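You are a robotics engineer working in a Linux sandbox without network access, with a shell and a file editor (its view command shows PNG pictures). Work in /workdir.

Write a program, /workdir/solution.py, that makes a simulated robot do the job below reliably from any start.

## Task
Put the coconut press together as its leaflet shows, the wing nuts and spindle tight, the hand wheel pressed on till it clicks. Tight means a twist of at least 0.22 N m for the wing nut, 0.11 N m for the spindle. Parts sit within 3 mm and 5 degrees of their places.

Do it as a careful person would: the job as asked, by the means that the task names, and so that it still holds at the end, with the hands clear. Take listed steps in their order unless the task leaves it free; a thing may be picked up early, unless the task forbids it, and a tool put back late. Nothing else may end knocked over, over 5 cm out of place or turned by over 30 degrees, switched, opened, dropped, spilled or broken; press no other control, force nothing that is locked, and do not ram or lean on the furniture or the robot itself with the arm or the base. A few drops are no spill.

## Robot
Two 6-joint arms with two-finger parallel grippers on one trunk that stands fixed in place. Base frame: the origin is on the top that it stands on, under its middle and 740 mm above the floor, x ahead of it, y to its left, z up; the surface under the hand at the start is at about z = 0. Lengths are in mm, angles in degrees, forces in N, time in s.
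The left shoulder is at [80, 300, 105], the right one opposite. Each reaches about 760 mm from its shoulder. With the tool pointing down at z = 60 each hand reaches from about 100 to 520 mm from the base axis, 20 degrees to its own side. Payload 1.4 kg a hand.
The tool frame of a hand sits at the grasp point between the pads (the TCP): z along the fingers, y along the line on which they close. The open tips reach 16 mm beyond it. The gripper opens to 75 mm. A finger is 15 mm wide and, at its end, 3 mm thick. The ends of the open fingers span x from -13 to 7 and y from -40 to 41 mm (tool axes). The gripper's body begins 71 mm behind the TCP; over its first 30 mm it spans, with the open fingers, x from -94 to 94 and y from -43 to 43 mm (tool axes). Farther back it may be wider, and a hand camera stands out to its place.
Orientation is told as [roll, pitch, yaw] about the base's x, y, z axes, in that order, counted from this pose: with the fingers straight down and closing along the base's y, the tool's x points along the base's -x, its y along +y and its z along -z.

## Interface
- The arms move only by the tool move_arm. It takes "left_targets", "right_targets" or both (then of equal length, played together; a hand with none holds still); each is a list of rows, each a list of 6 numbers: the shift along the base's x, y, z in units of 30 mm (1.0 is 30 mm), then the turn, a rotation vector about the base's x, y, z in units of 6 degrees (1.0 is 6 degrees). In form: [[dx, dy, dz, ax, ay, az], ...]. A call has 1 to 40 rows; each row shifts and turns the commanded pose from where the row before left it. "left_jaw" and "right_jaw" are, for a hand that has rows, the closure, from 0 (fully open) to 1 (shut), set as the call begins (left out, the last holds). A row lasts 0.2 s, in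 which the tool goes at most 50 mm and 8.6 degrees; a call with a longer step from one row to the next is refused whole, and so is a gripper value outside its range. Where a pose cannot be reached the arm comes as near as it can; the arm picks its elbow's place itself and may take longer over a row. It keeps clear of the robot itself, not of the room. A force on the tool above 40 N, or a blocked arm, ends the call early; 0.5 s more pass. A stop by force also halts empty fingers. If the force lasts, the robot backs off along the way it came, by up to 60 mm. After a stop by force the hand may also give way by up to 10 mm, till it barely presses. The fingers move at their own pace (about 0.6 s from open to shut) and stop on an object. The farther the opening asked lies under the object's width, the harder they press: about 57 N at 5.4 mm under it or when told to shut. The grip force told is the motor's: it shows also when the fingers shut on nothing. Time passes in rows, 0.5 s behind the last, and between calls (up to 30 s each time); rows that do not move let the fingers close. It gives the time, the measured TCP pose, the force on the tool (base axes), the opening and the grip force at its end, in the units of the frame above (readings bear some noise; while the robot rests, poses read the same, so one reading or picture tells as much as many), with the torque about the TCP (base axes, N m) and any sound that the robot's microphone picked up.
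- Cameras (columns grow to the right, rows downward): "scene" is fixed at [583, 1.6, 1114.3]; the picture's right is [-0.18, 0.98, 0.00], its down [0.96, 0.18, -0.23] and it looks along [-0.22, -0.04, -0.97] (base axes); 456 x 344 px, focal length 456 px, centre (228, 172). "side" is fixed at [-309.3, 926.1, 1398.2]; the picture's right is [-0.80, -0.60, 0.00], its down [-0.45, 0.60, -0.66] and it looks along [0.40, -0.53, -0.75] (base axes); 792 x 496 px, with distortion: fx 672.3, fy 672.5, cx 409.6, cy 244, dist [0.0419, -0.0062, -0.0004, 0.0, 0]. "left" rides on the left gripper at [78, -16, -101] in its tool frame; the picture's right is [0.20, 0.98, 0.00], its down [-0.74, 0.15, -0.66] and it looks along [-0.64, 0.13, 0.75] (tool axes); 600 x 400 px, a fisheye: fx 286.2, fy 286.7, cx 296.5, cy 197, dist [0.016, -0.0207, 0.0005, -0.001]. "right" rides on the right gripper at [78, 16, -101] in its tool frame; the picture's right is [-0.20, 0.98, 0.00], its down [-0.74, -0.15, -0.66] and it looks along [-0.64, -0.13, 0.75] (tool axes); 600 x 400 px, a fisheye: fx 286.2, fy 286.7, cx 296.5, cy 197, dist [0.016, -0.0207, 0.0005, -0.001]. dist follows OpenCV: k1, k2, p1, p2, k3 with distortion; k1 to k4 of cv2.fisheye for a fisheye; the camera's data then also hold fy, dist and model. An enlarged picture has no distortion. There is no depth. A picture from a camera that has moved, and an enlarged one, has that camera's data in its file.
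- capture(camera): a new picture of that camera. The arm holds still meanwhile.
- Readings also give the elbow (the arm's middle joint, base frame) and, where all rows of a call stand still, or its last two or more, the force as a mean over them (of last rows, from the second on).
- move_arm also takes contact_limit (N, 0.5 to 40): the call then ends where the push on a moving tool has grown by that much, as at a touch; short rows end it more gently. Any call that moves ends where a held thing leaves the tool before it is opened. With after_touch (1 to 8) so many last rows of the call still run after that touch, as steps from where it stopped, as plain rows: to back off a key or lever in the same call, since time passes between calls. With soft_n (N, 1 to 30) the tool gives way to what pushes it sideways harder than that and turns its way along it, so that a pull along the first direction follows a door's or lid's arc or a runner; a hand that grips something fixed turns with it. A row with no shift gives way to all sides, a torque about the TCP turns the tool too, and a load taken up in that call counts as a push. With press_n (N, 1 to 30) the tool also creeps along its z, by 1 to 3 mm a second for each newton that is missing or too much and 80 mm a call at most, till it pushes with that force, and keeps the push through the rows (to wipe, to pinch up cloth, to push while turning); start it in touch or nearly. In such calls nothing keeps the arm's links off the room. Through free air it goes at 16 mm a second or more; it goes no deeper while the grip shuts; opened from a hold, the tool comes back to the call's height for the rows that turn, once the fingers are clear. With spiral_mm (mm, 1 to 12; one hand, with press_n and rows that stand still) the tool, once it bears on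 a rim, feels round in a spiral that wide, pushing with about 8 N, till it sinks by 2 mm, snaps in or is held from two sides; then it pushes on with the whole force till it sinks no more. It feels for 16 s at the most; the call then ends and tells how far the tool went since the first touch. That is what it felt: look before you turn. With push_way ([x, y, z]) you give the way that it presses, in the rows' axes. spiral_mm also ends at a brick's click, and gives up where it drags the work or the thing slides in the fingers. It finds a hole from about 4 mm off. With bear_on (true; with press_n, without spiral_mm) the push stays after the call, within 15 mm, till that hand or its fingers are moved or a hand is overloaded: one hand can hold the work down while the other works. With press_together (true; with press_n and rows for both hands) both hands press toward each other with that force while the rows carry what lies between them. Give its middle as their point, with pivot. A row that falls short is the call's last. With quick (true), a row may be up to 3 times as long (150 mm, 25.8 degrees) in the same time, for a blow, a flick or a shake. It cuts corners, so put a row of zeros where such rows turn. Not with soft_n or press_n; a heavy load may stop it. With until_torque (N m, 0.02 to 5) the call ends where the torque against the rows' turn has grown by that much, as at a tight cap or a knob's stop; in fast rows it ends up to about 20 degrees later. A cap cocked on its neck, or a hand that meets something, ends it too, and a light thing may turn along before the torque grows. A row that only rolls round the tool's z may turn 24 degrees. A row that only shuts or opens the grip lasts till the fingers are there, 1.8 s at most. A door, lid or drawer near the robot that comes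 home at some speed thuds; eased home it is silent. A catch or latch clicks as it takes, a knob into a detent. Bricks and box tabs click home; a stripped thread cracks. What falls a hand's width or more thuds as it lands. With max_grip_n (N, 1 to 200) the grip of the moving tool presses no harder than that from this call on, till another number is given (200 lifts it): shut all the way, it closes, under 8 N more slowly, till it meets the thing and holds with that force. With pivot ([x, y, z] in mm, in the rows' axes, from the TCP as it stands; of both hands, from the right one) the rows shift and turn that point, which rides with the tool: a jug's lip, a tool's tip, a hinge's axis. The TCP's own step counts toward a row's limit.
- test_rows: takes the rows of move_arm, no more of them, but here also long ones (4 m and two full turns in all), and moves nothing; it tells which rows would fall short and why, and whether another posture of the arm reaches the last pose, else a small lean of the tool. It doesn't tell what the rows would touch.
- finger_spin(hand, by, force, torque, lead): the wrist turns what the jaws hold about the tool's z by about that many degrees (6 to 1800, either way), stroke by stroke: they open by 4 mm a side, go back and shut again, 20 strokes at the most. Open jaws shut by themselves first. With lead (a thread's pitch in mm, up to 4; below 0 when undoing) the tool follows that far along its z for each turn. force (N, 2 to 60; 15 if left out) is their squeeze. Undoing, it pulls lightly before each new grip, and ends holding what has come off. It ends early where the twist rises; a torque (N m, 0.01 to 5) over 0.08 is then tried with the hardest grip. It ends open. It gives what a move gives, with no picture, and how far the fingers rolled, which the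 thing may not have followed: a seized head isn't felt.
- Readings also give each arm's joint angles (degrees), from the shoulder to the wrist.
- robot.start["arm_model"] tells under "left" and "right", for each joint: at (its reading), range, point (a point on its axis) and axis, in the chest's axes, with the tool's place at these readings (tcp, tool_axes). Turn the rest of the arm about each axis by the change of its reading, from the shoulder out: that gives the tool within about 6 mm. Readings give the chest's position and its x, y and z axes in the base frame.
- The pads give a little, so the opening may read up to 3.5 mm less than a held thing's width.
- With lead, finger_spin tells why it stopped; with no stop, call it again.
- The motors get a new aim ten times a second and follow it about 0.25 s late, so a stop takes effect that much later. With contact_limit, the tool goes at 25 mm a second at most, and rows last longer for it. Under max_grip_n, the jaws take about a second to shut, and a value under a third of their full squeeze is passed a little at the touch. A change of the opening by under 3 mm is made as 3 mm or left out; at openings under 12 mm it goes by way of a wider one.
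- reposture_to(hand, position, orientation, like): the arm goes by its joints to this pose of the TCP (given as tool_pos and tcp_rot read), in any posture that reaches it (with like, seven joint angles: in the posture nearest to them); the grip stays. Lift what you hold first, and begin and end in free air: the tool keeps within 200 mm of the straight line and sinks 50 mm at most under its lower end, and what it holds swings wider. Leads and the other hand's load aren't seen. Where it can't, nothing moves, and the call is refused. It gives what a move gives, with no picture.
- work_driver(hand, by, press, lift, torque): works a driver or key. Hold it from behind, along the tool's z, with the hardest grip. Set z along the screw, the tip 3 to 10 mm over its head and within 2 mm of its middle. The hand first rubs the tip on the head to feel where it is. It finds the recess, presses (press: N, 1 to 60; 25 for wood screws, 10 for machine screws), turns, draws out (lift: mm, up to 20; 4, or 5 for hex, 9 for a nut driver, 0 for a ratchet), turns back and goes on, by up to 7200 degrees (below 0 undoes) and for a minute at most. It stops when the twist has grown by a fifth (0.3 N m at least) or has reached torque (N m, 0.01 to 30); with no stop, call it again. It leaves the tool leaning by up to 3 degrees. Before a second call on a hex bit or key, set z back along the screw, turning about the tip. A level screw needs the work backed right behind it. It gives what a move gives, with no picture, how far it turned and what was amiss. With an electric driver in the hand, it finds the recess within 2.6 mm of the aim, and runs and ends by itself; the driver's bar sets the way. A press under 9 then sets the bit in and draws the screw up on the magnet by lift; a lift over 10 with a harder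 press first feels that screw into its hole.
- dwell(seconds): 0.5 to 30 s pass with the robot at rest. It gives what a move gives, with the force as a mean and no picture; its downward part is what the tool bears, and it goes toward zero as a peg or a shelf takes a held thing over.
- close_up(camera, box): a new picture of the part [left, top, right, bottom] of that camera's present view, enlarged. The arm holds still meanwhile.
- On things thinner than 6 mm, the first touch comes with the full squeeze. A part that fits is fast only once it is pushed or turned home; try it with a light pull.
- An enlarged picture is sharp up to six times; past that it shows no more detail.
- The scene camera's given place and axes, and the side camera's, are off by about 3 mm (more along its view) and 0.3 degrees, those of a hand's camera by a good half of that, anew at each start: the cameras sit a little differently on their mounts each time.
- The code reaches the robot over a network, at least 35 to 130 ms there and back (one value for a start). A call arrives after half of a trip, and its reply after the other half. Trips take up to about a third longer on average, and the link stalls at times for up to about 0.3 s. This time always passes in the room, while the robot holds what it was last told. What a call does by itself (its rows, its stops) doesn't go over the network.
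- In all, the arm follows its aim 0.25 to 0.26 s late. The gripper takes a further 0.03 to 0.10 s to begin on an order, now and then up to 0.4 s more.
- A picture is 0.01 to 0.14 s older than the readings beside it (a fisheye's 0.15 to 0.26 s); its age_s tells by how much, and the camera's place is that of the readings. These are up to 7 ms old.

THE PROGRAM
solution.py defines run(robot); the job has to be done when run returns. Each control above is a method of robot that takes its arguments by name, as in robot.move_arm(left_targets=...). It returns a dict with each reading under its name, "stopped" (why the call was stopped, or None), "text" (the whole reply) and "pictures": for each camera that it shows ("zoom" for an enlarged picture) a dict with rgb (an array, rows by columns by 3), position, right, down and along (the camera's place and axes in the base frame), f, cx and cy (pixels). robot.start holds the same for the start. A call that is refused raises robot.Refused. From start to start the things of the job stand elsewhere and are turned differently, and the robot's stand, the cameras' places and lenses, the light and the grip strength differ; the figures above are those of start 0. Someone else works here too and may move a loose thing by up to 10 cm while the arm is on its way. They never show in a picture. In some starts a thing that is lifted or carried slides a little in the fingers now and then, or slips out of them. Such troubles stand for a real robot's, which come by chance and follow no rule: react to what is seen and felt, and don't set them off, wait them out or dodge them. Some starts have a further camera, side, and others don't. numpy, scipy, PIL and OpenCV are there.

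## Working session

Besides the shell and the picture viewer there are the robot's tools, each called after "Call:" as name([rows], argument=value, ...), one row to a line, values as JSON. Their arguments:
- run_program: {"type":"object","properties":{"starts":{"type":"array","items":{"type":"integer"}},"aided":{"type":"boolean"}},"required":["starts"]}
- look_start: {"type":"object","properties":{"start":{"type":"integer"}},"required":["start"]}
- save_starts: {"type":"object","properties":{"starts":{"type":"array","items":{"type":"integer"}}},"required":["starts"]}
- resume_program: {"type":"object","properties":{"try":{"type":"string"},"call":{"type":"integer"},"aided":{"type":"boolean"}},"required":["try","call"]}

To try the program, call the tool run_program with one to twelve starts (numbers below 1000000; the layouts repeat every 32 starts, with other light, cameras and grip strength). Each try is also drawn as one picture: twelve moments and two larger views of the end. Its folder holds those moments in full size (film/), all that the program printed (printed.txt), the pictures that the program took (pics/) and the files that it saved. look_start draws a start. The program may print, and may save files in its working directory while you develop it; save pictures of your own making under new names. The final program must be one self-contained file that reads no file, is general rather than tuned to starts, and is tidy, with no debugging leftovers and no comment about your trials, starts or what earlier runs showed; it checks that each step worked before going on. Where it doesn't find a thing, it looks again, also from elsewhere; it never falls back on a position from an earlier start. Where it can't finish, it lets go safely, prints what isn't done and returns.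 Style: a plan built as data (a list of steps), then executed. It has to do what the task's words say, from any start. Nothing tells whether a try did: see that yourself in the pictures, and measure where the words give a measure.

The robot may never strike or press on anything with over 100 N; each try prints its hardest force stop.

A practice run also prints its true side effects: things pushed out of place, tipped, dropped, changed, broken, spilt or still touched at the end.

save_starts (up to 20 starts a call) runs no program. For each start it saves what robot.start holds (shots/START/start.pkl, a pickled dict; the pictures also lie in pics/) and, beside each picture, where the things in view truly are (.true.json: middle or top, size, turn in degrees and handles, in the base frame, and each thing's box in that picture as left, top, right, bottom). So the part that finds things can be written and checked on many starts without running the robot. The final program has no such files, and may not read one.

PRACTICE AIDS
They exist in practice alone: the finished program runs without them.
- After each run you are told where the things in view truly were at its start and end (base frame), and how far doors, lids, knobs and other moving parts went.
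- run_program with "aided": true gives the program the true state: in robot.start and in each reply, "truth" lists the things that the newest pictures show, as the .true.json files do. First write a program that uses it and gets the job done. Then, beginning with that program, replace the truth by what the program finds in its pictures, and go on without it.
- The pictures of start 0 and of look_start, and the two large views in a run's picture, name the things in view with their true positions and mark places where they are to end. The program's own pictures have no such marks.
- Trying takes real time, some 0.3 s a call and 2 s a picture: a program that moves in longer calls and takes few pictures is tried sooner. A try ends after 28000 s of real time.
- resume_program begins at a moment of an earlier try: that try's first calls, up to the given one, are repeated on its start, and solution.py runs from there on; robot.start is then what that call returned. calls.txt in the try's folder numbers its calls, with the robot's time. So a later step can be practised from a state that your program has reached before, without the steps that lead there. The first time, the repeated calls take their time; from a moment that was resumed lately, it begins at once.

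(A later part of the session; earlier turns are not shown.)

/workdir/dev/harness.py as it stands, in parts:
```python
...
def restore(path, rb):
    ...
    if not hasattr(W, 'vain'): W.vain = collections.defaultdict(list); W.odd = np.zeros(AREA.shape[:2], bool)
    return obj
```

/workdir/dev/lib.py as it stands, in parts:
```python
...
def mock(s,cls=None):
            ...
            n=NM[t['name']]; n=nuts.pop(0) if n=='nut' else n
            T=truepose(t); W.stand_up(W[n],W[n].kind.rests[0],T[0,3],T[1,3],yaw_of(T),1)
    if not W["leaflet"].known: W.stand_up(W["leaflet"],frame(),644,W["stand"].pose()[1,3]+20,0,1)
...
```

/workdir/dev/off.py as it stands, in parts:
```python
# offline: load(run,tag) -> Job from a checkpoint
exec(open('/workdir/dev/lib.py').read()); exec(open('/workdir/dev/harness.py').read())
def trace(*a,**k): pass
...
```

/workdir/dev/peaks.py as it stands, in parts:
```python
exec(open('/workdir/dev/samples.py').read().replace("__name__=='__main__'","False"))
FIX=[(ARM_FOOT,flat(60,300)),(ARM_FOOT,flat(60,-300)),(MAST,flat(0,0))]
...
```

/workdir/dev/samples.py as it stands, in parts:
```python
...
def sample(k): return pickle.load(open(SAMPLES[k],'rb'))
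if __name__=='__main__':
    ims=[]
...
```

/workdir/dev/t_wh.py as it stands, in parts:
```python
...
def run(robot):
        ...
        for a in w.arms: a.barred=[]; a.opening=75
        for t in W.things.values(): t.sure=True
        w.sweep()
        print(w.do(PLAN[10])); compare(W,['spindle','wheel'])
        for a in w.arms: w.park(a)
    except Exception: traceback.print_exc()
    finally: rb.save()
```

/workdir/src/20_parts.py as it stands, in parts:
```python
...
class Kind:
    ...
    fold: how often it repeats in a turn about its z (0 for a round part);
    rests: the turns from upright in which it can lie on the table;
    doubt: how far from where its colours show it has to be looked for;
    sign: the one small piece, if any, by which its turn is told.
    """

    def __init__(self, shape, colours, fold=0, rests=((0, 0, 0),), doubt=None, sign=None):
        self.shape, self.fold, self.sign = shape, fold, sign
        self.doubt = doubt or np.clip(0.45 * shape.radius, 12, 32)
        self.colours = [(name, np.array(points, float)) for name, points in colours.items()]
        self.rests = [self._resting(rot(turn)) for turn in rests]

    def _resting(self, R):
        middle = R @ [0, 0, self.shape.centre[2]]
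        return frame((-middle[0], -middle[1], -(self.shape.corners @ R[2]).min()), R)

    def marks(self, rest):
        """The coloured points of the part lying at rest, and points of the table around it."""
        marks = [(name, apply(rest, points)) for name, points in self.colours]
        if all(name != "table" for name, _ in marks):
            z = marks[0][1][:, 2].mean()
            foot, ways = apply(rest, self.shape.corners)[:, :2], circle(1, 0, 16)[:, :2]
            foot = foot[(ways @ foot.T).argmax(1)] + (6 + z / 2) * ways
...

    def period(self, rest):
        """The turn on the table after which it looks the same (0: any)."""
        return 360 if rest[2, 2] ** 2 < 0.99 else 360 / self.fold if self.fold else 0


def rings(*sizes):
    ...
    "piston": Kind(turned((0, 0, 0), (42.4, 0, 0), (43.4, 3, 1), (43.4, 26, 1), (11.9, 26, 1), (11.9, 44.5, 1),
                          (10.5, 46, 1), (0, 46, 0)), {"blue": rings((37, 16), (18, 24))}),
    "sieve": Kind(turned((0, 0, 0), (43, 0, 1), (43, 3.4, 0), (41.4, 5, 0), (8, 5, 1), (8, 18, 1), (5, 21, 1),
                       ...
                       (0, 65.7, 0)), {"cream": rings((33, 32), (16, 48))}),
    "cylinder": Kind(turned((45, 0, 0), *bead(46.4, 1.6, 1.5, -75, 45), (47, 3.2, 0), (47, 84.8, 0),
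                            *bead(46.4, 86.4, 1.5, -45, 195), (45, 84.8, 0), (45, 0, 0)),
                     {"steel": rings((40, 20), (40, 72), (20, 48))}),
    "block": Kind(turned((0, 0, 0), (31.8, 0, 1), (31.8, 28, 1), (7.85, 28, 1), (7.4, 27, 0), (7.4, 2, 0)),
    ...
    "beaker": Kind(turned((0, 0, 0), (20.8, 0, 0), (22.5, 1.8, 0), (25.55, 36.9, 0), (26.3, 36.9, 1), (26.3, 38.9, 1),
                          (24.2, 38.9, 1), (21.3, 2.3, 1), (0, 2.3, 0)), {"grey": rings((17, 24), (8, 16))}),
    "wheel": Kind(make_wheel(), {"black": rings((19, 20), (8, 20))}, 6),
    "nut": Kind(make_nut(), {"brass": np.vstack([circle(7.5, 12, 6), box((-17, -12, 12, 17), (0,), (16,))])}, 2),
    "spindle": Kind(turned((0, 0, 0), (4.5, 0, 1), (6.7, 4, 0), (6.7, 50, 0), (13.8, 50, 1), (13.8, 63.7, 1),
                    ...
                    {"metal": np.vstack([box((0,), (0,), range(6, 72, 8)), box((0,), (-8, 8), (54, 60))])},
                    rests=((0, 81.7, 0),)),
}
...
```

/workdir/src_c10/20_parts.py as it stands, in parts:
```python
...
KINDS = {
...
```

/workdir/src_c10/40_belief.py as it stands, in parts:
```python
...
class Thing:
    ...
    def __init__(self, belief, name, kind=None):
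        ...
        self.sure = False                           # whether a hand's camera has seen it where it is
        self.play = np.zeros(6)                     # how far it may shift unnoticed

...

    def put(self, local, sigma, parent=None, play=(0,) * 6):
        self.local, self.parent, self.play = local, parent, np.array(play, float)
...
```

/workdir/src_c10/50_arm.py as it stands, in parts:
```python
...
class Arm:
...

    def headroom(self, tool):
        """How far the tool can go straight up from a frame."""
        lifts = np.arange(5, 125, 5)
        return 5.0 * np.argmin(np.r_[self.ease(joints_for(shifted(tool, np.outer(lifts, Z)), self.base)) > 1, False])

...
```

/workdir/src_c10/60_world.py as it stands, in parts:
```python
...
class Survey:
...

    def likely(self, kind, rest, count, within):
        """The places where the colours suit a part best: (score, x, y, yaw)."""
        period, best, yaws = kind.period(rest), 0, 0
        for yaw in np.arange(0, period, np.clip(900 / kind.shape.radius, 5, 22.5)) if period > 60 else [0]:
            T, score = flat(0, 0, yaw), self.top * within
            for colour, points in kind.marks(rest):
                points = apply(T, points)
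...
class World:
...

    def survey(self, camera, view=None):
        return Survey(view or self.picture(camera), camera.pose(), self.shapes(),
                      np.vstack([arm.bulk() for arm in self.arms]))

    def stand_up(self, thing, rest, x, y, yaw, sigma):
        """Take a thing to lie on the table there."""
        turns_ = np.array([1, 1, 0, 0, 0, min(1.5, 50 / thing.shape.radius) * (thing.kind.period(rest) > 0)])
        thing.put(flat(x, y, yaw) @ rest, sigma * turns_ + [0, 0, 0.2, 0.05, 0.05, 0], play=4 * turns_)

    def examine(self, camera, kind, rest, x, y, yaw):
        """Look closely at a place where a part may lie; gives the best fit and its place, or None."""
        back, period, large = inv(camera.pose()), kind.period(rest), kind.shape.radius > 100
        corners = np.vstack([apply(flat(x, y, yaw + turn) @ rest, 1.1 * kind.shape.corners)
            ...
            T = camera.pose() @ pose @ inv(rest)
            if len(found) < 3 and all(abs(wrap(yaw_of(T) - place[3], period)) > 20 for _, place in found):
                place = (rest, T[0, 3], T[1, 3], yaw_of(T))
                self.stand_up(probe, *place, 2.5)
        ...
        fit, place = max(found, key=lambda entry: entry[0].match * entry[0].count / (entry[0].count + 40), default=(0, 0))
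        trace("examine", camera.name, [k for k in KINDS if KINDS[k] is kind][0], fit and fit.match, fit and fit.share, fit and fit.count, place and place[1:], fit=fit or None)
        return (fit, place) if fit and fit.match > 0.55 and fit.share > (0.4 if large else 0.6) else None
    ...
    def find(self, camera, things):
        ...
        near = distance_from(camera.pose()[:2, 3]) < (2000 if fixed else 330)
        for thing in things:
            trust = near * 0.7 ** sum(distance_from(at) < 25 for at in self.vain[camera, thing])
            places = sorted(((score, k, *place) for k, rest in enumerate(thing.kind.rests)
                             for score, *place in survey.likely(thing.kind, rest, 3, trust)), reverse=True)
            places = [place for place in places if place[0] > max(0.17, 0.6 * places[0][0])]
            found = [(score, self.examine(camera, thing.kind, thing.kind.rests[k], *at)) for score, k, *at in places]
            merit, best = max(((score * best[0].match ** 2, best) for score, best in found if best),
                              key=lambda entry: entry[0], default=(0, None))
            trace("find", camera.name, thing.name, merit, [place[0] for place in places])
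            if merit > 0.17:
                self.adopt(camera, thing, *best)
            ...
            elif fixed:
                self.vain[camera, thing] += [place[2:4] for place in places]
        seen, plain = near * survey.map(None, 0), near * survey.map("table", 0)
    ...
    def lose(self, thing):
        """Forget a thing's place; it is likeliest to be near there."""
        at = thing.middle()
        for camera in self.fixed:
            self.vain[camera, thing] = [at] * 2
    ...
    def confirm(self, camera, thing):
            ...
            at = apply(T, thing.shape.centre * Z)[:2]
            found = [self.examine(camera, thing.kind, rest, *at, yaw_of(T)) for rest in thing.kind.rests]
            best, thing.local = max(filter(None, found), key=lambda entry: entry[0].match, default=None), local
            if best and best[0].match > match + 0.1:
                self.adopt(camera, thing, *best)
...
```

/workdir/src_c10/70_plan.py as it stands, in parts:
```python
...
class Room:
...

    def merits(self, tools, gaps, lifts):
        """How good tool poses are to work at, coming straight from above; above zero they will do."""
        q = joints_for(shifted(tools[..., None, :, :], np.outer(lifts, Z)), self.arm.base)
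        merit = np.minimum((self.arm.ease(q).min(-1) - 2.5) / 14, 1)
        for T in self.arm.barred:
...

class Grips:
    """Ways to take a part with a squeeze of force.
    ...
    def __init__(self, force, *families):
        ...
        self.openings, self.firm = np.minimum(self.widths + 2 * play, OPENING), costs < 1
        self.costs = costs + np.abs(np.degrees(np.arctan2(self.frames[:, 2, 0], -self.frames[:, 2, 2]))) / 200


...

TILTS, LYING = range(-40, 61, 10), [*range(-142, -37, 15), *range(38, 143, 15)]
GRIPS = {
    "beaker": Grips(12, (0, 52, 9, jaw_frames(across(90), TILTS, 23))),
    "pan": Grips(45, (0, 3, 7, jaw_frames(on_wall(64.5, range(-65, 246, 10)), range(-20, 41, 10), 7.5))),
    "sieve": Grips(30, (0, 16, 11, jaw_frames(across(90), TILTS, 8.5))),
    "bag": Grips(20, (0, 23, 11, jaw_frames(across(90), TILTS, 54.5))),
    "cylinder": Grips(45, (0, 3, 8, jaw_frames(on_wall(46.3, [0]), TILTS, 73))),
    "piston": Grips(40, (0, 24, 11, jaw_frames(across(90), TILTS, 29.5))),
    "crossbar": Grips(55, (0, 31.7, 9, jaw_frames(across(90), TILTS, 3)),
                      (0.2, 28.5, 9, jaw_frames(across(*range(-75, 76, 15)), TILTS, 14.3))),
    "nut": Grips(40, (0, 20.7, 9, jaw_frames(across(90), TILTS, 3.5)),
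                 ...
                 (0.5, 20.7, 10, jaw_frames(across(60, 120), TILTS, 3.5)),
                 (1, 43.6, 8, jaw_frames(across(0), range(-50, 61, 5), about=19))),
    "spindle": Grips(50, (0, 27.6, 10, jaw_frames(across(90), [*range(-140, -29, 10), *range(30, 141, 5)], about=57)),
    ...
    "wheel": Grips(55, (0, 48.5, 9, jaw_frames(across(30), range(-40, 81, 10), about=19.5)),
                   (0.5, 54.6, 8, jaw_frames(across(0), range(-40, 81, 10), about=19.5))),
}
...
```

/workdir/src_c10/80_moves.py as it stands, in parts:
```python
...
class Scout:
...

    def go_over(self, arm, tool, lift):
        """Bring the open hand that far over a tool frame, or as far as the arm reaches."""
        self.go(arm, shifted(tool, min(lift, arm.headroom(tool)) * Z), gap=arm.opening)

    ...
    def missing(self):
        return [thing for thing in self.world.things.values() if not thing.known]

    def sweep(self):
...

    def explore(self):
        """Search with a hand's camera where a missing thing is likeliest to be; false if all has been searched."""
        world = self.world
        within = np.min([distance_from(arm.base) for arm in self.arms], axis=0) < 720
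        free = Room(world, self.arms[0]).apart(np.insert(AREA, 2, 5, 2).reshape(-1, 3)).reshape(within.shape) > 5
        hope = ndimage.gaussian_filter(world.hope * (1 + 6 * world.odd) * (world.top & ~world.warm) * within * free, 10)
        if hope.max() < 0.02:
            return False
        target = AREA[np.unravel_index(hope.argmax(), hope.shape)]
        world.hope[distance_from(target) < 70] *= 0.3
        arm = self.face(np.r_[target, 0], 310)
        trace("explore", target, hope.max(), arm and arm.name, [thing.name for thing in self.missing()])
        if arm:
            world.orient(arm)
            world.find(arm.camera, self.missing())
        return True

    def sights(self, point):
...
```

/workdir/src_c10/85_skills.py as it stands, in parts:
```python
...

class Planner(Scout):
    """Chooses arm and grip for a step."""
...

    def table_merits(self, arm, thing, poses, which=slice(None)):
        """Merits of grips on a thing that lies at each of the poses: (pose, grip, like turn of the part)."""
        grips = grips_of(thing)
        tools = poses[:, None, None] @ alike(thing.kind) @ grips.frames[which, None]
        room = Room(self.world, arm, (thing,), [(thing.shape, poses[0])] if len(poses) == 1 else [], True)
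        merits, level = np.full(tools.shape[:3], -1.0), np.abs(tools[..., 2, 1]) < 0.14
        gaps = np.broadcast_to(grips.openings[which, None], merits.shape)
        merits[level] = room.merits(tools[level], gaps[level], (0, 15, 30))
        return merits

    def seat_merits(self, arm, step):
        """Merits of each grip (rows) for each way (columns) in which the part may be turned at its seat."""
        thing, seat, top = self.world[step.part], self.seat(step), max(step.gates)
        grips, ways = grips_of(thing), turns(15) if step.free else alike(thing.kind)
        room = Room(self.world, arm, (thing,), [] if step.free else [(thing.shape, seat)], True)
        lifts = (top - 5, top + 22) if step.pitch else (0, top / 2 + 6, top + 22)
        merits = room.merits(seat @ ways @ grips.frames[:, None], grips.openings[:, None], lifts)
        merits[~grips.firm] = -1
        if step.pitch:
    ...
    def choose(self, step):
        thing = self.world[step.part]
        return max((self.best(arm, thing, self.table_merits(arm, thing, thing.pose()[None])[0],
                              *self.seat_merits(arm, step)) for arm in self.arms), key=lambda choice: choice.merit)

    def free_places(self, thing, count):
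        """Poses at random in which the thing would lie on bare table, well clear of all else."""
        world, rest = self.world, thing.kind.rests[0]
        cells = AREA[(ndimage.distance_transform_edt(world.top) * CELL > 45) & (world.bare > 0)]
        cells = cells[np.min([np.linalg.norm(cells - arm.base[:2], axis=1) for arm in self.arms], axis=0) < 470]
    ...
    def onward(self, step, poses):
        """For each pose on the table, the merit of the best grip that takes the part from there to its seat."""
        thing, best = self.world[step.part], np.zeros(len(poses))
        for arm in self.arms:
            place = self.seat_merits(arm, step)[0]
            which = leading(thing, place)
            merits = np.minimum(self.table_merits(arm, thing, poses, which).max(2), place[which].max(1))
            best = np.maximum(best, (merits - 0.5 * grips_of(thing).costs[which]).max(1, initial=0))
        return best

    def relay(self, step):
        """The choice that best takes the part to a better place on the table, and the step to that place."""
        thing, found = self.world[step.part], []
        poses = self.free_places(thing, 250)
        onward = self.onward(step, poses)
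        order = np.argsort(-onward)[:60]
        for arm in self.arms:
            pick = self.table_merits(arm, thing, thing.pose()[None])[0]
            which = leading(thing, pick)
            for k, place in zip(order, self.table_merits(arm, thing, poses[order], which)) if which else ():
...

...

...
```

```bash
cd /workdir; cat > src/82_fallen.py <<'E'
# ---------------------------------------------------------------- parts that may lie anyhow

Sight = collections.namedtuple("Sight", "view eye screen aim")


def attitudes(kind):
    """All the ways in which a part may be turned, about 15 degrees apart."""
    return [rot(Z * heading) @ rot(Y * lean) @ rot(Z * turn) for lean in range(0, 181, 15)
            for heading in np.linspace(0, 360, int(24 * np.sin(np.radians(lean))) + 1, endpoint=False)
            for turn in np.arange(0, 360 / kind.fold if kind.fold else 1, 15)]


class Guess:
    """A frame that the middle of a shape may have, tried on one picture after another."""
    JITTER = np.diag(np.square([1.2, 1.2, 1.2, 0.5, 0.5, 0.5]))

    def __init__(self, shape, middle):
        self.shape, self.middle, self.spread, self.fits = shape, middle, np.zeros((6, 6)), []

    def pose(self):
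        return self.middle @ frame(-self.shape.centre)

    def doubt(self, sight, across, along, turn):
        ray = unit(self.middle[:3, 3] - sight.eye[:3, 3])
        self.spread, self.fits = np.diag(np.repeat([across, turn], 3) ** 2), []
        self.spread[:3, :3] += along ** 2 * np.outer(ray, ray)

    def try_on(self, sight):
        axes = np.kron(np.eye(2), sight.eye[:3, :3])
        spread = axes.T @ (self.spread + self.JITTER) @ axes
        fit = Fit(sight.view, [(self.shape, frame(-self.shape.centre))], inv(sight.eye) @ self.middle, sight.screen)
        fit.search(spread)
        fit.refine(spread)
        if fit.count > 25:
            self.fits.append(fit)
            if fit.match > 0.5:
                self.middle, self.spread = sight.eye @ fit.pose, axes @ inv(inv(spread) + fit.H) @ axes.T

    def worth(self, room):
        """The length of the edges that it explains, against its size; less if it floats or sticks in something."""
        edges = sum(fit.count * (fit.match - 0.45) * np.linalg.norm(fit.pose[:3, 3]) / fit.view.f[0] for fit in self.fits)
        skin = apply(self.pose(), self.shape.skin)
        gaps, low = room.apart(skin), skin[:, 2].min()
        slack = 3 + np.sqrt(self.spread[2, 2])
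        amiss = max(min(gaps.min(), low), -low, slack) - slack + 25 * np.mean(gaps < 0.3)
        return edges / self.shape.radius * (0.2 + 0.8 * np.exp(-(amiss / 5) ** 2))


def best_guess(kind, sights, room):
    """The few best guesses from each picture are tried on all of them."""
    shape, kept = kind.shape, []
    for sight in sights:
        back, distance = inv(sight.eye), np.linalg.norm(sight.aim - sight.eye[:3, 3])
        rough = Fit(sight.view, [(shape, frame())], back @ frame(sight.aim - shape.centre), sight.screen)
        shares = 1 + np.arange(-0.14, 0.1, 0.07)[::1 if distance < 500 else 2] * min(1, 400 / distance)
        poses = rough.guess(back[:3, :3] @ attitudes(kind), shares, 0.4 * shape.radius + 18)
        guesses, unlike = [Guess(shape, sight.eye @ pose @ frame(shape.centre)) for pose in poses[:50]], []
        for guess in guesses:
            guess.doubt(sight, 0.03 * shape.radius, distance / 25, 6.0)
            guess.try_on(sight)
        for guess in sorted(guesses, key=lambda guess: -guess.worth(room)):
            turns_ = [inv(other.middle) @ guess.middle for other in unlike]
            if all(lean_of(T) > 10 or kind.fold and abs(wrap(yaw_of(T), 360 / kind.fold)) > 10 for T in turns_):
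                unlike.append(guess)
        for guess in unlike[:4]:
            guess.doubt(sight, 1.0, distance / 45, 2.0)
            for other in sorted(sights, key=lambda other: other is not sight):
                guess.try_on(other)
        kept += unlike[:4]
    return max(kept, key=lambda guess: guess.worth(room), default=None)


class Retriever(Scout):
    """Finds a fallen part: by its colour from afar, and then by its edges from several sides."""

    def leads(self, camera, thing):
        """The places where the camera sees the colour of a lost part: (score, point)."""
        world, colour, radius = self.world, thing.kind.colours[0][0], thing.shape.radius
        beneath = [other for other in world.things.values()
                   if other.known and other.name != "leaflet" and other.kind.colours[0][0] != colour]
        survey, found = world.survey(camera, beneath), []
        shown = survey.map(colour, 16.0)
        for other in beneath:
            survey.cover_shape(other.shape, other.pose())
        shown = (shown + survey.map(colour, 16.0)) / 2 * world.top
        size = min(radius, 60) / CELL
        scores = ndimage.gaussian_filter(shown, 0.4 * size) - 0.7 * ndimage.gaussian_filter(shown, size)
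        scores *= 0.25 + 0.75 * np.exp(-(distance_from(thing.last) / 250) ** 2)
        for _ in range(3):
            score, place = scores.max(), AREA[np.unravel_index(scores.argmax(), scores.shape)]
            scores[distance_from(place) < max(0.8 * radius, 35)] = 0
            for _ in range(3):
                place = np.average(AREA, (0, 1), np.dstack([shown ** 2 * (distance_from(place) < radius) + 1e-9] * 2))
            ray = np.linspace(camera.pose()[:3, 3], np.r_[place, 16], 300)
            ray = ray[ray[:, 2] < 200]
            found.append((score, ray[np.r_[Room(world, self.arms[0]).apart(ray[:-1]) < 8, True].argmax()]))
        return [lead for lead in found if lead[0] > 0.06]

    def sight_of(self, camera, thing, point):
        """A close-up of the part's colour near a point."""
        near = [at for _, at in self.leads(camera, thing) if np.linalg.norm(at - point) < 70]
        aim = (near + [point])[0]
        view = self.world.picture(camera, aim + (thing.shape.radius + 30) * np.vstack([np.eye(3), -np.eye(3)]))
        return view and Sight(view, camera.pose(), self.world.screen(camera, ()), aim)

    def make_out(self, thing, point):
        """See whether the part lies at a point, and how."""
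        cameras = itertools.chain(self.world.fixed, itertools.islice(self.sights(point), 2))
        sights = [sight for camera in cameras if (sight := self.sight_of(camera, thing, point))]
        room = Room(self.world, self.arms[0], (thing,))
        guess = best_guess(thing.kind, sights, room)
        trace("make out", thing.name, point, guess and guess.worth(room), guess and guess.middle[:3, 3], guess and lean_of(guess.middle), guess and [fit.match for fit in guess.fits], fit=guess.fits[-1] if guess and guess.fits else None)
        if not guess or guess.worth(room) < 0.9 or np.median([fit.match for fit in guess.fits]) < 0.6:
            return False
        if thing.kind.reversible and guess.middle[:3, 2] @ (Z - X / 2) < 0:
            guess.middle = guess.middle @ frame(R=rot(X * 180))
        thing.put(guess.pose(), [2.0] * 6, play=[3] * 6)
        thing.sure = True
        return True

    def vantages(self):
        """Cameras with one new view of the table after another."""
        for turns_ in self.PARKINGS:
            for arm, turn in zip(self.arms, turns_):
                self.park(arm, turn)
            yield self.world.fixed
            for _ in range(4):
                arm = self.peer()
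                if arm:
                    yield [arm.camera]

    def retrieve(self, thing):
        thing.fallen, tried = True, []
        self.world.ghosts.pop(thing, None)
        for cameras in self.vantages():
            leads = sorted((lead for camera in cameras for lead in self.leads(camera, thing)), key=lambda lead: -lead[0])
            trace("leads", thing.name, [np.r_[score, point] for score, point in leads])
            for score, point in leads[:3]:
                if len(tried) < 10 and all(np.linalg.norm(point - at) > 40 for at in tried):
                    tried.append(point)
                    if self.make_out(thing, point):
                        return
E
cat > dev/fall2.py <<'E'
src=open('/workdir/dev/samples.py').read().replace("__name__=='__main__'","False"); exec(src)
FIX=[(ARM_FOOT,flat(60,300)),(ARM_FOOT,flat(60,-300)),(MAST,flat(0,0))]
def kind_of(n): return KINDS[n.split()[-1]]
class R0(Room):
    def __init__(r,shapes): r.shapes=[(a,inv(T),apply(T,a.centre)) for a,T in shapes]; r.far,r.right=900,-900
def setup(s,move=0):
    out=[]
    for v in s['views'][:4]:
        back=inv(v['pose']); balls=placed(back,v['balls']); balls=balls[np.linalg.norm(balls[:,:3],axis=1)>1.5*balls[:,3]]; balls[:,3]=1.2*balls[:,3]+1
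        shapes=FIX+[(kind_of(n).shape,T) for n,T in v['things'].items()]
        out.append(Sight(View(v['zoom'] or v['whole']),v['pose'],Screen([(a,back@T) for a,T in shapes],balls),v['aim']))
    c=np.array(s['truth']['centre'],float); near=[]
    for n,T in v['things'].items():
        if n not in('leaflet','stand','pan','spindle') and n.split()[-1] in s['all']:
            m=apply(T,kind_of(n).shape.centre); e=min((m-t['centre'] for t in s['all'][n.split()[-1]]),key=np.linalg.norm)
            if np.linalg.norm(e)<12: near.append((np.linalg.norm(m-c),e))
    off=np.mean([e for _,e in sorted(near,key=lambda x:x[0])[:3]],0) if near else np.zeros(3)
    return out,R0(shapes),off
def err(s,T,off):
    kind=kind_of(s['part']); c=apply(T,kind.shape.centre); l=lean_of(T); t=s['truth']['tilt']
    if s['part']=='cylinder': l,t=min(l,180-l),min(t,180-t)
    return np.linalg.norm(c-off-s['truth']['centre']),abs(l-t)
if __name__=='__main__':
  for k in map(int,sys.argv[2:]):
    s=sample(k); S,room,off=setup(s); kind=kind_of(s['part'])
    if sys.argv[1]=='false':
        others=[n for n in GRIPS if n!=s['part'].split()[-1] and n!='pan']; n=others[k%len(others)]; g=best_guess(KINDS[n],S,room); w=g.worth(room)
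        if w>.6: print(k,n,'on',s['part'].split()[-1],'%.1f'%w,'%d'%(100*np.median([f.match for f in g.fits])),end=' | ',flush=True)
        continue
    g=best_guess(kind,S,room); e=err(s,g.pose(),off); w=g.worth(room); bad=e[0]>4 or e[1]>4
    print(k,s['part'].split()[-1][:3],'%.1f'%w,*(['XX',int(s['truth']['tilt']),'e %.0f %.0f'%e,'m',*['%d'%(100*f.match) for f in g.fits]] if bad or w<1.2 else []),end=' | ',flush=True)
E
cat > dev/par.sh <<'E'
#!/bin/bash
# par.sh script mode: run over all samples on two cores
export OMP_NUM_THREADS=1; python3 $1 $2 $(seq 0 2 73) > /tmp/a.txt 2>&1 & python3 $1 $2 $(seq 1 2 73) > /tmp/b.txt 2>&1; wait; tail -c 2500 /tmp/a.txt; echo; tail -c 2500 /tmp/b.txt
E
chmod +x dev/par.sh; time dev/par.sh dev/fall2.py true
```

```text
0 cro 4.2 | 2 spi 1.2 XX 81 e 1 1 m 59 91 66 | 4 bea 8.7 | 6 whe 3.3 | 8 nut 3.6 XX 0 e 1 4 m 99 97 93 | 10 cro 4.8 | 12 cyl 4.7 | 14 bea 6.6 | 16 whe 3.7 | 18 nut 4.8 | 20 cro 5.1 | 22 bag 3.6 | 24 sie 5.1 | 26 spi 2.4 | 28 nut 5.3 | 30 pis 7.8 | 32 bag 2.6 | 34 whe 3.2 | 36 nut 5.0 | 38 cro 5.2 | 40 whe 2.5 | 42 nut 5.4 | 44 pis 7.7 | 46 bag 3.0 | 48 nut 3.3 | 50 cro 3.2 | 52 cyl 3.7 | 54 cyl 5.2 | 56 spi 2.3 | 58 nut 5.6 | 60 pis 5.1 | 62 pan 3.6 | 64 spi 2.3 | 66 nut 4.4 | 68 pis 7.1 | 70 sie 4.4 | 72 whe 2.9 | 
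1 whe 2.8 | 3 nut 2.3 XX 0 e 3 10 m 79 84 76 | 5 sie 4.0 | 7 spi 2.1 | 9 nut 3.6 | 11 pis 7.2 | 13 bag 4.0 | 15 pan 9.4 | 17 spi 0.1 XX 137 e 10 2 m 66 41 61 | 19 nut 5.2 | 21 cyl 4.1 XX 0 e 5 0 m 84 90 75 87 | 23 sie 5.3 | 25 whe 3.2 | 27 nut 4.1 XX 0 e 1 5 m 87 84 94 93 | 29 cro 5.2 | 31 cyl 5.8 | 33 pis 5.2 | 35 spi 2.1 | 37 nut 5.4 | 39 bea 9.4 | 41 nut 3.0 | 43 cro 5.5 | 45 cyl 6.2 | 47 whe 2.1 | 49 nut 3.6 XX 0 e 4 0 m 97 98 97 | 51 pis 3.2 | 53 bag 3.3 | 55 whe 3.7 | 57 nut 4.8 | 59 cro 4.0 | 61 bea 7.3 | 63 whe 3.9 | 65 nut 5.8 | 67 cro 5.9 | 69 bag 3.9 | 71 nut 5.5 | 73 spi 2.9 | 
real	7m20.903s
user	14m15.100s
sys	0m2.459s
```

```bash
cd /workdir; ls src; time dev/par.sh dev/fall2.py false
```

```text
00_head.py
10_geometry.py
20_parts.py
30_view.py
40_belief.py
45_hand.py
50_arm.py
60_world.py
70_plan.py
80_moves.py
82_fallen.py
85_skills.py
87_thread.py
90_main.py
16 beaker on wheel 0.7 52 | 38 spindle on crossbar 1.6 78 | 40 beaker on wheel 0.9 57 | 62 wheel on pan 1.3 73 | 68 crossbar on piston 1.0 79 | 
7 wheel on spindle 0.6 69 | 13 nut on bag 2.5 68 | 21 nut on cylinder 1.6 61 | 23 wheel on sieve 1.2 58 | 29 nut on crossbar 0.6 50 | 31 wheel on cylinder 1.3 59 | 33 sieve on piston 3.0 90 | 45 nut on cylinder 0.9 59 | 57 sieve on nut 0.6 83 | 
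real	5m58.372s
user	11m40.599s
sys	0m1.859s
```

```bash
cd /workdir; python3 - <<'E'
exec(open('/workdir/dev/sub.py').read())
f='20_parts.py'
sub(f,'''    rests: the turns from upright in which it can lie on the table;
''','''    rest: the turn from upright in which it usually lies on the table; side: one in which it lies on its side;
''')
sub(f,'''    sign: the one small piece, if any, by which its turn is told.
''','''    sign: the one small piece, if any, by which its turn is told; reversible: whether it fits either way up.
''')
sub(f,"fold=0, rests=((0, 0, 0),), doubt=None, sign=None):\n        self.shape, self.fold, self.sign = shape, fold, sign",
"fold=0, rest=(0, 0, 0), side=None, doubt=None, sign=None, reversible=False):\n        self.shape, self.fold, self.sign, self.reversible = shape, fold, sign, reversible")
sub(f,'''        self.rests = [self._resting(rot(turn)) for turn in rests]

    def _resting(self, R):
''','''        self.rest, self.sides = self.resting(rot(rest)), [self.resting(rot(side))] if side else []
        self.period = 360 if any(rest) else 360 / fold if fold else 0       # the turn after which it looks the same

    def resting(self, R):
        """The pose in which it touches the table when it is turned by R."""
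''')
sub(f,'''    def marks(self, rest):
        """The coloured points of the part lying at rest, and points of the table around it."""
        marks = [(name, apply(rest, points))''','''    def marks(self):
        """The coloured points of the part lying at rest, and points of the table around it."""
        marks = [(name, apply(self.rest, points))''')
sub(f,"foot, ways = apply(rest, self","foot, ways = apply(self.rest, self")
sub(f,'''
    def period(self, rest):
        """The turn on the table after which it looks the same (0: any)."""
        return 360 if rest[2, 2] ** 2 < 0.99 else 360 / self.fold if self.fold else 0
''','')
sub(f,'''{"blue": rings((37, 16), (18, 24))}),''','''{"blue": rings((37, 16), (18, 24))}, side=(90, 0, 0)),''')
sub(f,'''rings((40, 20), (40, 72), (20, 48))}),''','''rings((40, 20), (40, 72), (20, 48))}, reversible=True),''')
sub(f,'''{"grey": rings((17, 24), (8, 16))}),''','''{"grey": rings((17, 24), (8, 16))},
                   side=(84, 0, 0)),''')
sub(f,'''rings((19, 20), (8, 20))}, 6),''','''rings((19, 20), (8, 20))}, 6, side=(90, 0, 0)),''')
sub(f,'''(0,), (16,))])}, 2),''','''(0,), (16,))])}, 2,
                side=(90, 0, 0)),''')
sub(f,"rests=((0, 81.7, 0),)),","rest=(0, 81.7, 0)),")

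f='40_belief.py'
sub(f,'''        self.play = np.zeros(6)  ''','''        self.fallen = False                         # whether it may lie anyhow
        self.last = None                            # where it was lost
        self.play = np.zeros(6)  ''')
sub(f,'''    def put(self, local''','''    def askew(self):
        return abs(lean_of(self.pose()) - lean_of(self.kind.rest)) > 9

    def put(self, local''')

f='60_world.py'
sub(f,'''    def likely(self, kind, rest, count, within):
        """The places where the colours suit a part best: (score, x, y, yaw)."""
        period, best, yaws = kind.period(rest), 0, 0''','''    def likely(self, kind, count, within):
        """The places where the colours suit a part best: (score, x, y, yaw)."""
        period, marks, best, yaws = kind.period, kind.marks(), 0, 0''')
sub(f,"for colour, points in kind.marks(rest):","for colour, points in marks:")
sub(f,'''    def survey(self, camera, view=None):
        return Survey(view or self.picture(camera), camera.pose(), self.shapes(),
                      np.vstack([arm.bulk() for arm in self.arms]))

    def stand_up(self, thing, rest, x, y, yaw, sigma):''','''    def survey(self, camera, but=()):
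        return Survey(self.picture(camera), camera.pose(), self.shapes(but), np.vstack([arm.bulk() for arm in self.arms]))

    def stand_up(self, thing, x, y, yaw, sigma):''')
sub(f,"(thing.kind.period(rest) > 0)])\n        thing.put(flat(x, y, yaw) @ rest,","(thing.kind.period > 0)])\n        thing.put(flat(x, y, yaw) @ thing.kind.rest,")
sub(f,"def examine(self, camera, kind, rest, x, y, yaw):","def examine(self, camera, kind, x, y, yaw):")
sub(f,"back, period, large = inv(camera.pose()), kind.period(rest), kind.shape.radius > 100","back, rest, period, large = inv(camera.pose()), kind.rest, kind.period, kind.shape.radius > 100")
sub(f,"wrap(yaw_of(T) - place[3], period)) > 20 for _, place in found):\n                place = (rest, T[0, 3]","wrap(yaw_of(T) - place[2], period)) > 20 for _, place in found):\n                place = (T[0, 3]")
sub(f,"place and place[1:], fit=","place, fit=")
sub(f,'''        for thing in things:
            trust = near * 0.7 ** sum(distance_from(at) < 25 for at in self.vain[camera, thing])
            places = sorted(((score, k, *place) for k, rest in enumerate(thing.kind.rests)
                             for score, *place in survey.likely(thing.kind, rest, 3, trust)), reverse=True)
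            places = [place for place in places if place[0] > max(0.17, 0.6 * places[0][0])]
            found = [(score, self.examine(camera, thing.kind, thing.kind.rests[k], *at)) for score, k, *at in places]
''','''        for thing in (thing for thing in things if not thing.fallen):
            trust = near * 0.7 ** sum(distance_from(at) < 25 for at in self.vain[camera, thing])
            places = survey.likely(thing.kind, 3, trust)
            places = [place for place in places if place[0] > max(0.17, 0.6 * places[0][0])]
            found = [(score, self.examine(camera, thing.kind, *at)) for score, *at in places]
''')
sub(f,"            if merit > 0.17:","            if merit > (0.17 if fixed else 0.12):")
sub(f,"[place[2:4] for place in places]","[place[1:3] for place in places]")
sub(f,'''        at = thing.middle()
        for camera in self.fixed:''','''        at = thing.last = thing.middle()
        for camera in self.fixed:''')
sub(f,'''            found = [self.examine(camera, thing.kind, rest, *at, yaw_of(T)) for rest in thing.kind.rests]
            best, thing.local = max(filter(None, found), key=lambda entry: entry[0].match, default=None), local
''','''            best, thing.local = not thing.fallen and self.examine(camera, thing.kind, *at, yaw_of(T)), local
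''')

f='50_arm.py'
sub(f,'''    def headroom(self, tool):
        """How far the tool can go straight up from a frame."""
        lifts = np.arange(5, 125, 5)
        return 5.0 * np.argmin(np.r_[self.ease(joints_for(shifted(tool, np.outer(lifts, Z)), self.base)) > 1, False])''',
'''    def headroom(self, tool, up=Z):
        """How far the tool can go straight up from a frame."""
        lifts = np.arange(5, 125, 5)
        return 5.0 * np.argmin(np.r_[self.ease(joints_for(shifted(tool, np.outer(lifts, up)), self.base)) > 1, False])''')

f='70_plan.py'
sub(f,'''    def merits(self, tools, gaps, lifts):
        """How good tool poses are to work at, coming straight from above; above zero they will do."""
        q = joints_for(shifted(tools[..., None, :, :], np.outer(lifts, Z)), self.arm.base)
''','''    def merits(self, tools, gaps, lifts, endwise=False):
        """How good tool poses are to work at, coming from above or else along the fingers; above zero they will do."""
        up = -tools[..., None, :3, 2] if endwise else Z
        q = joints_for(shifted(tools[..., None, :, :], np.c_[list(lifts)] * up), self.arm.base)
''')
sub(f,'''class Grips:''','''def face_pinches(x, z):
    """Tool frames in a part's frame that pinch its upper and lower face near its edge."""
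    turns_ = [rot(Z * swing) @ rot(-Y * 90) @ rot(Z * roll) for swing in range(-45, 46, 15) for roll in (-90, 90)]
    return [frame([x, 0, z] - R @ PAD, R) for R in turns_]


class Grips:''')
sub(f,'''TILTS, LYING = range(-40, 61, 10), [*range(-142, -37, 15), *range(38, 143, 15)]''',
'''def either_way(angles):
    return [sign * angle for sign in (-1, 1) for angle in angles]


TILTS, LYING, SLANTS = range(-40, 61, 10), either_way(range(38, 143, 15)), either_way((40, 45, 50, 130, 135, 140))''')
sub(f,'''jaw_frames(across(90), TILTS, 23))),''','''jaw_frames(across(90), TILTS, 23)),
                    (1, 49, 9, jaw_frames(across(90), SLANTS, about=22))),''')
sub(f,'''jaw_frames(across(90), TILTS, 54.5))),''','''jaw_frames(across(90), range(-60, 61, 10), 54.5))),''')
sub(f,'''jaw_frames(on_wall(46.3, [0]), TILTS, 73))),''','''jaw_frames(on_wall(46.3, [0]), range(-60, 61, 10), 73))),''')
sub(f,'''jaw_frames(across(90), TILTS, 29.5))),''','''jaw_frames(across(90), range(-50, 61, 10), 29.5)),
                    (1, 26, 7, face_pinches(34, 13))),''')
sub(f,'''jaw_frames(across(*range(-75, 76, 15)), TILTS, 14.3))),''','''jaw_frames(across(*range(-75, 76, 15)), TILTS, 14.3)),
                      (1, 28.5, 9, jaw_frames(across(0), (-50, -45, 45), 14.3))),''')
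sub(f,'''range(-50, 61, 5), about=19))),''','''range(-50, 61, 5), about=19)),
                 (1, 43.6, 8, jaw_frames(across(0), SLANTS, about=16, back=4.5)),
                 (1, 20.7, 9, jaw_frames(across(90), SLANTS, about=8, back=2))),''')
sub(f,'''jaw_frames(across(0), range(-40, 81, 10), about=19.5))),''','''jaw_frames(across(0), range(-40, 81, 10), about=19.5)),
                   (1, 54.6, 8, jaw_frames(across(0), SLANTS, about=16, back=4))),''')

f='80_moves.py'
sub(f,'''    def go_over(self, arm, tool, lift):
        """Bring the open hand that far over a tool frame, or as far as the arm reaches."""
        self.go(arm, shifted(tool, min(lift, arm.headroom(tool)) * Z), gap=arm.opening)''',
'''    def go_over(self, arm, tool, lift, up=Z):
        """Bring the open hand that far over a tool frame, or as far as the arm reaches."""
        self.go(arm, shifted(tool, min(lift, arm.headroom(tool, up)) * up), gap=arm.opening)''')
sub(f,'''        return [thing for thing in self.world.things.values() if not thing.known]
''','''        return [thing for thing in self.world.things.values() if not thing.known and not thing.fallen]
''')
sub(f,'''    def explore(self):
        """Search with a hand's camera where a missing thing is likeliest to be; false if all has been searched."""
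        world = self.world
''','''    def explore(self):
        """Search with a hand's camera where a missing thing is likeliest to be; gives the camera, or None."""
        world = self.world
''')
sub(f,'''        hope = ndimage.gaussian_filter(world.hope * (1 + 6 * world.odd) * (world.top & ~world.warm) * within * free, 10)
        if hope.max() < 0.02:
            return False
        target = AREA[np.unravel_index(hope.argmax(), hope.shape)]
        world.hope[distance_from(target) < 70] *= 0.3
        arm = self.face(np.r_[target, 0], 310)
        trace("explore", target, hope.max(), arm and arm.name, [thing.name for thing in self.missing()])
        if arm:
            world.orient(arm)
            world.find(arm.camera, self.missing())
        return True
''','''        weight = (1 + 6 * world.odd) * (world.top & ~world.warm) * within * free
        while (hope := ndimage.gaussian_filter(world.hope * weight, 10)).max() > 0.02:
            target = AREA[np.unravel_index(hope.argmax(), hope.shape)]
            world.hope[distance_from(target) < 70] *= 0.3
            arm = self.face(np.r_[target, 0], 310)
            trace("explore", target, hope.max(), arm and arm.name, [thing.name for thing in self.missing()])
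            if arm:
                world.orient(arm)
                world.find(arm.camera, self.missing())
                return arm.camera
        return None
''')

f='82_fallen.py'
sub(f,'''    def make_out(self, thing, point):
        """See whether the part lies at a point, and how."""''','''    def make_out(self, thing, point, least):
        """See whether the part lies at a point, and how; least is the worth of a guess that will do."""''')
sub(f,"guess.worth(room) < 0.9 or","guess.worth(room) < least or")
sub(f,'''            for _ in range(4):
                arm = self.peer()
                if arm:
                    yield [arm.camera]
''','''            for camera in itertools.islice(iter(self.explore, None), 4):
                yield [camera]
''')
sub(f,'''                if len(tried) < 10 and all(np.linalg.norm(point - at) > 40 for at in tried):
                    tried.append(point)
                    if self.make_out(thing, point):''','''                if len(tried) < 14 and sum(np.linalg.norm(point - at) < 40 for at in tried) < 2:
                    tried.append(point)
                    if self.make_out(thing, point, max(2.1 - len(tried) / 4, 1)):''')
sub(f,'''        scores *= 0.25 + 0.75 * np.exp(-(distance_from(thing.last) / 250) ** 2)
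''','''        if thing.last is not None:
            scores *= 0.25 + 0.75 * np.exp(-(distance_from(thing.last) / 250) ** 2)
''')

f='85_skills.py'
sub(f,"class Planner(Scout):","class Planner(Retriever):")
sub(f,'''        room = Room(self.world, arm, (thing,), [(thing.shape, poses[0])] if len(poses) == 1 else [], True)
        merits, level = np.full(tools.shape[:3], -1.0), np.abs(tools[..., 2, 1]) < 0.14
        gaps = np.broadcast_to(grips.openings[which, None], merits.shape)
        merits[level] = room.merits(tools[level], gaps[level], (0, 15, 30))
        return merits
''','''        merits, level = np.full(tools.shape[:3], -1.0), np.abs(tools[..., 2, 1]) < 0.14
        gaps = np.broadcast_to(grips.openings[which, None], merits.shape)
        merits[level] = Room(self.world, arm, (thing,), alone=True).merits(tools[level], gaps[level], (0, 15, 30))
        return merits

    def pick_merits(self, arm, thing):
        """Merits of each grip (rows) on a thing as it lies, for each like turn of it (columns)."""
        grips, room = grips_of(thing), Room(self.world, arm, alone=True)
        tools = thing.pose() @ alike(thing.kind) @ grips.frames[:, None]
        if thing.askew():
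            return room.merits(tools, grips.openings[:, None], (0, 15, 30, 50), endwise=True)
        return np.where(np.abs(tools[..., 2, 1]) < 0.17, room.merits(tools, grips.openings[:, None], (0, 15, 30)), -1)
''')
sub(f,'''        return max((self.best(arm, thing, self.table_merits(arm, thing, thing.pose()[None])[0],
                              *self.seat_merits(arm, step)) for arm in self.arms), key=lambda choice: choice.merit)

    def free_places(self, thing, count):
        """Poses at random in which the thing would lie on bare table, well clear of all else."""
        world, rest = self.world, thing.kind.rests[0]
''','''        return max((self.best(arm, thing, self.pick_merits(arm, thing), *self.seat_merits(arm, step))
                    for arm in self.arms), key=lambda choice: choice.merit)

    def free_places(self, thing, rest, count):
        """Poses at random in which the thing would lie at rest on bare table, well clear of all else."""
        world = self.world
''')
sub(f,'''    def table_merits(self, arm, thing, poses, which=slice(None)):
        """Merits of grips on a thing that lies at each of the poses''','''    def table_merits(self, arm, thing, poses, which):
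        """Merits of some grips on a thing that would lie at each of the poses''')
sub(f,'''        """For each pose on the table, the merit of the best grip that takes the part from there to its seat."""
        thing, best = self.world[step.part], np.zeros(len(poses))
        for arm in self.arms:
            place = self.seat_merits(arm, step)[0]
''','''        """For each pose on the table, the merit of the best grip that takes the part to its seat, or off its side."""
        thing, best = self.world[step.part], np.zeros(len(poses))
        righting = np.where(np.abs(grips_of(thing).tilts[:, None] - 45) < 7, 1, -1)
        for arm in self.arms:
            place = self.seat_merits(arm, step)[0] if np.allclose(poses[0, 2], thing.kind.rest[2]) else righting
''')
sub(f,"best = np.maximum(best, (merits - 0.5 * grips_of(thing).costs[which]).max(1, initial=0))",
"best = np.maximum(best, np.maximum(merits - 0.5 * grips_of(thing).costs[which], merits / 5).max(1, initial=0))")
sub(f,'''    def relay(self, step):
        """The choice that best takes the part to a better place on the table, and the step to that place."""
        thing, found = self.world[step.part], []
        poses = self.free_places(thing, 250)
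''','''    def relay(self, step, rest):
        """The choice that best takes the part to a better place on the table, and the step to that place."""
        thing, found = self.world[step.part], []
        poses = self.free_places(thing, rest, 250)
''')
sub(f,"            pick = self.table_merits(arm, thing, thing.pose()[None])[0]\n            which = leading(thing, pick)",
"            pick = self.pick_merits(arm, thing)\n            which = leading(thing, np.where(grips_of(thing).suit(rest)[:, None], pick, -1))")
sub(f,'''    def hover(self, thing, tool):
        """The lift of the tool at which its fingertips are well above the thing."""
        return apply(thing.pose(), thing.shape.corners)[:, 2].max() - tool[2, 3] + 42
''','''    def hover(self, thing, tool, up=Z):
        """The lift of the tool at which its fingertips are well above the thing."""
        return min(((apply(thing.pose(), thing.shape.corners) - tool[:3, 3]) @ up).max() + 42, 70)
''')
sub(f,'''        tool = lambda lift: shifted(thing.pose() @ choice.grip, lift * Z)
        high, arm.opening = self.hover(thing, tool(0)), choice.opening
        arm.barred.append(tool(0))
        self.go_over(arm, tool(0), high)
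        missing, lay = self.missing(), thing.local
''','''        up = -(thing.pose() @ choice.grip)[:3, 2] if thing.askew() else Z
        tool = lambda lift: shifted(thing.pose() @ choice.grip, lift * up)
        high, arm.opening = self.hover(thing, tool(0), up), choice.opening
        arm.barred.append(tool(0))
        self.go_over(arm, tool(0), high, up)
        missing, lay = self.missing(), thing.local
''')
sub(f,'''        choice = self.choose(step)
        for count in range(3):
            if choice.merit > (0 if count else 1.6):
                break
            first, relay = self.relay(step)
            if first.merit''','''        thing, choice = self.world[step.part], self.choose(step)
        for count in range(4):
            if choice.merit > (0 if count else 1.6):
                break
            first, relay = self.relay(step, thing.kind.rest)
            if not (first.merit or choice.merit) and thing.askew() and thing.kind.sides:
                first, relay = self.relay(step, thing.kind.sides[0])
            if first.merit''')
sub(f,'''        """Put the held part on a free place on the table."""
        thing = arm.held
        poses, ways = self.free_places(thing, 150), alike(thing.kind)
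        tools = poses[:, None] @ ways @ inv(thing.pose()) @ arm.pose()
        merits = Room(self.world, arm, alone=True).merits(tools, arm.opening, (0, 15, 30))
        worth = np.where(merits > 0, merits + self.onward(step, poses)[:, None] - np.abs(tools[..., 2, 1]), -9)
''','''        """Put the held part on a free place on the table, as it usually lies if the hand can."""
        thing, ways = arm.held, alike(arm.held.kind)
        for rest in (thing.kind.rest, *thing.kind.sides, thing.kind.resting(thing.pose()[:3, :3])):
            poses = self.free_places(thing, rest, 150)
            tools = poses[:, None] @ ways @ inv(thing.pose()) @ arm.pose()
            merits = Room(self.world, arm, alone=True).merits(tools, arm.opening, (0, 15, 30))
            if merits.max() > 0:
                break
            thing.fallen = True
        worth = np.where(merits > 0, merits + self.onward(step, poses)[:, None] - np.abs(tools[..., 2, 1]), -9)
''')
sub(f,"arm.held, T = None, inv(self.seat(step)) @ thing.pose()","arm.held, thing.fallen, T = None, True, inv(self.seat(step)) @ thing.pose()")

f='70_plan.py'
sub(f,'''        self.costs = costs + np.abs(np.degrees(np.arctan2(self.frames[:, 2, 0], -self.frames[:, 2, 2]))) / 200
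''','''        self.tilts = np.degrees(np.arccos(-self.frames[:, 2, 2].clip(-1, 1)))
        self.costs = costs + self.tilts / 200

    def suit(self, rest):
        """Which of them come from above when the part lies at rest."""
        return np.abs(self.tilts - lean_of(rest)) < 56
''')

f='90_main.py'
sub(f,'''        self.take_stock()
        if not thing.known:
            self.search()
        if not thing.known:
''','''        for other in self.world.things.values():
            if other.fallen and not other.known:
                self.retrieve(other)
        self.take_stock()
        if not thing.known and not thing.fallen:
            self.search()
        if not thing.known:
            self.retrieve(thing)
        if not thing.known:
''')
E
sed -i "s/W\[n\],W\[n\].kind.rests\[0\],/W[n],/; s/W.stand_up(W\[\"leaflet\"\],frame(),/W.stand_up(W[\"leaflet\"],/" dev/lib.py
python3 - <<'E'
s=open('/workdir/dev/harness.py').read()
s=s.replace("    return obj\n","    for t in W.things.values():\n        if not hasattr(t, 'fallen'): t.fallen, t.last = False, None\n    for a in W.arms:\n        if not hasattr(a, 'width'): a.width = 0.0\n    return obj\n") if 'fallen' not in s else s
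open('/workdir/dev/harness.py','w').write(s if s.endswith('\n') else s+'\n')
E
tail -8 dev/harness.py; grep -n "rests\|period(" src/*.py; cat dev/planall.py
```

```text
    DEV['n'], obj = U(open(path, 'rb')).load()
    W = obj.world
    if not hasattr(W, 'vain'): W.vain = collections.defaultdict(list); W.odd = np.zeros(AREA.shape[:2], bool)
    for t in W.things.values():
        if not hasattr(t, 'fallen'): t.fallen, t.last = False, None
    for a in W.arms:
        if not hasattr(a, 'width'): a.width = 0.0
    return obj
src/50_arm.py:317:        """Press down with a point of the tool that rests at the readings q; false if the robot stopped the move.
# planall.py half run...: plan every step offline from the 'begun' checkpoints; prints merits (direct, or relay>onward)
exec(open('/workdir/dev/off.py').read())
import os
def world_of(run):
    w=load(run,'begun'); W=w.world; s=int(run.split('start')[1]); w.__class__=Job
    for a in w.arms: a.barred=[]; a.heard=''; a.opening=75
    if run<'031':
        F=World(Fake(start(s%32))); F['stand'].put(W['stand'].pose(),[1]*6); F.find(F.fixed[0],[F['leaflet']]); W['leaflet'].put(F['leaflet'].pose(),[1]*6); W.note_clutter()
    return w
def plan(w,only=None):
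    W=w.world; out=[]
    for st in PLAN:
        th=W[st.part]
        if not th.known: out.append(st.part[:3]+':?')
        elif not only or st.part in only:
            c=w.choose(st); txt='%.1f'%c.merit
            if c.merit<=1.6:
                f,rel=w.relay(st); txt+='/r%.1f'%f.merit
                if f.merit>0: th.put(rel.offset,[1]*6); txt+='>%.1f'%w.choose(st).merit
            if c.merit<2.2: out.append(st.part[:3]+':'+txt)
        w.suppose_seated(st)
        if st.pitch and (not only or st.part in only):
            m=max(w.swing_for(a,st).merit for a in w.arms)
            if m<1.3: out.append('swing:%.1f'%m)
            th.put(st.offset,[1]*6,W[st.support])
    return ' '.join(out)
if __name__=='__main__':
    runs=sorted(os.path.basename(os.path.dirname(f)) for r in sys.argv[2].split(',') for f in glob.glob('/workdir/runs/%s*/cp_begun.pkl'%r))
    for run in runs[int(sys.argv[1])::2]:
        t=time.time()
        try: print(run,int(run.split('start')[1])%32,plan(world_of(run),sys.argv[3:]),'%.0fs'%(time.time()-t),flush=True)
        except Exception as e: print(run,'ERR',traceback.format_exc()[-300:])
```

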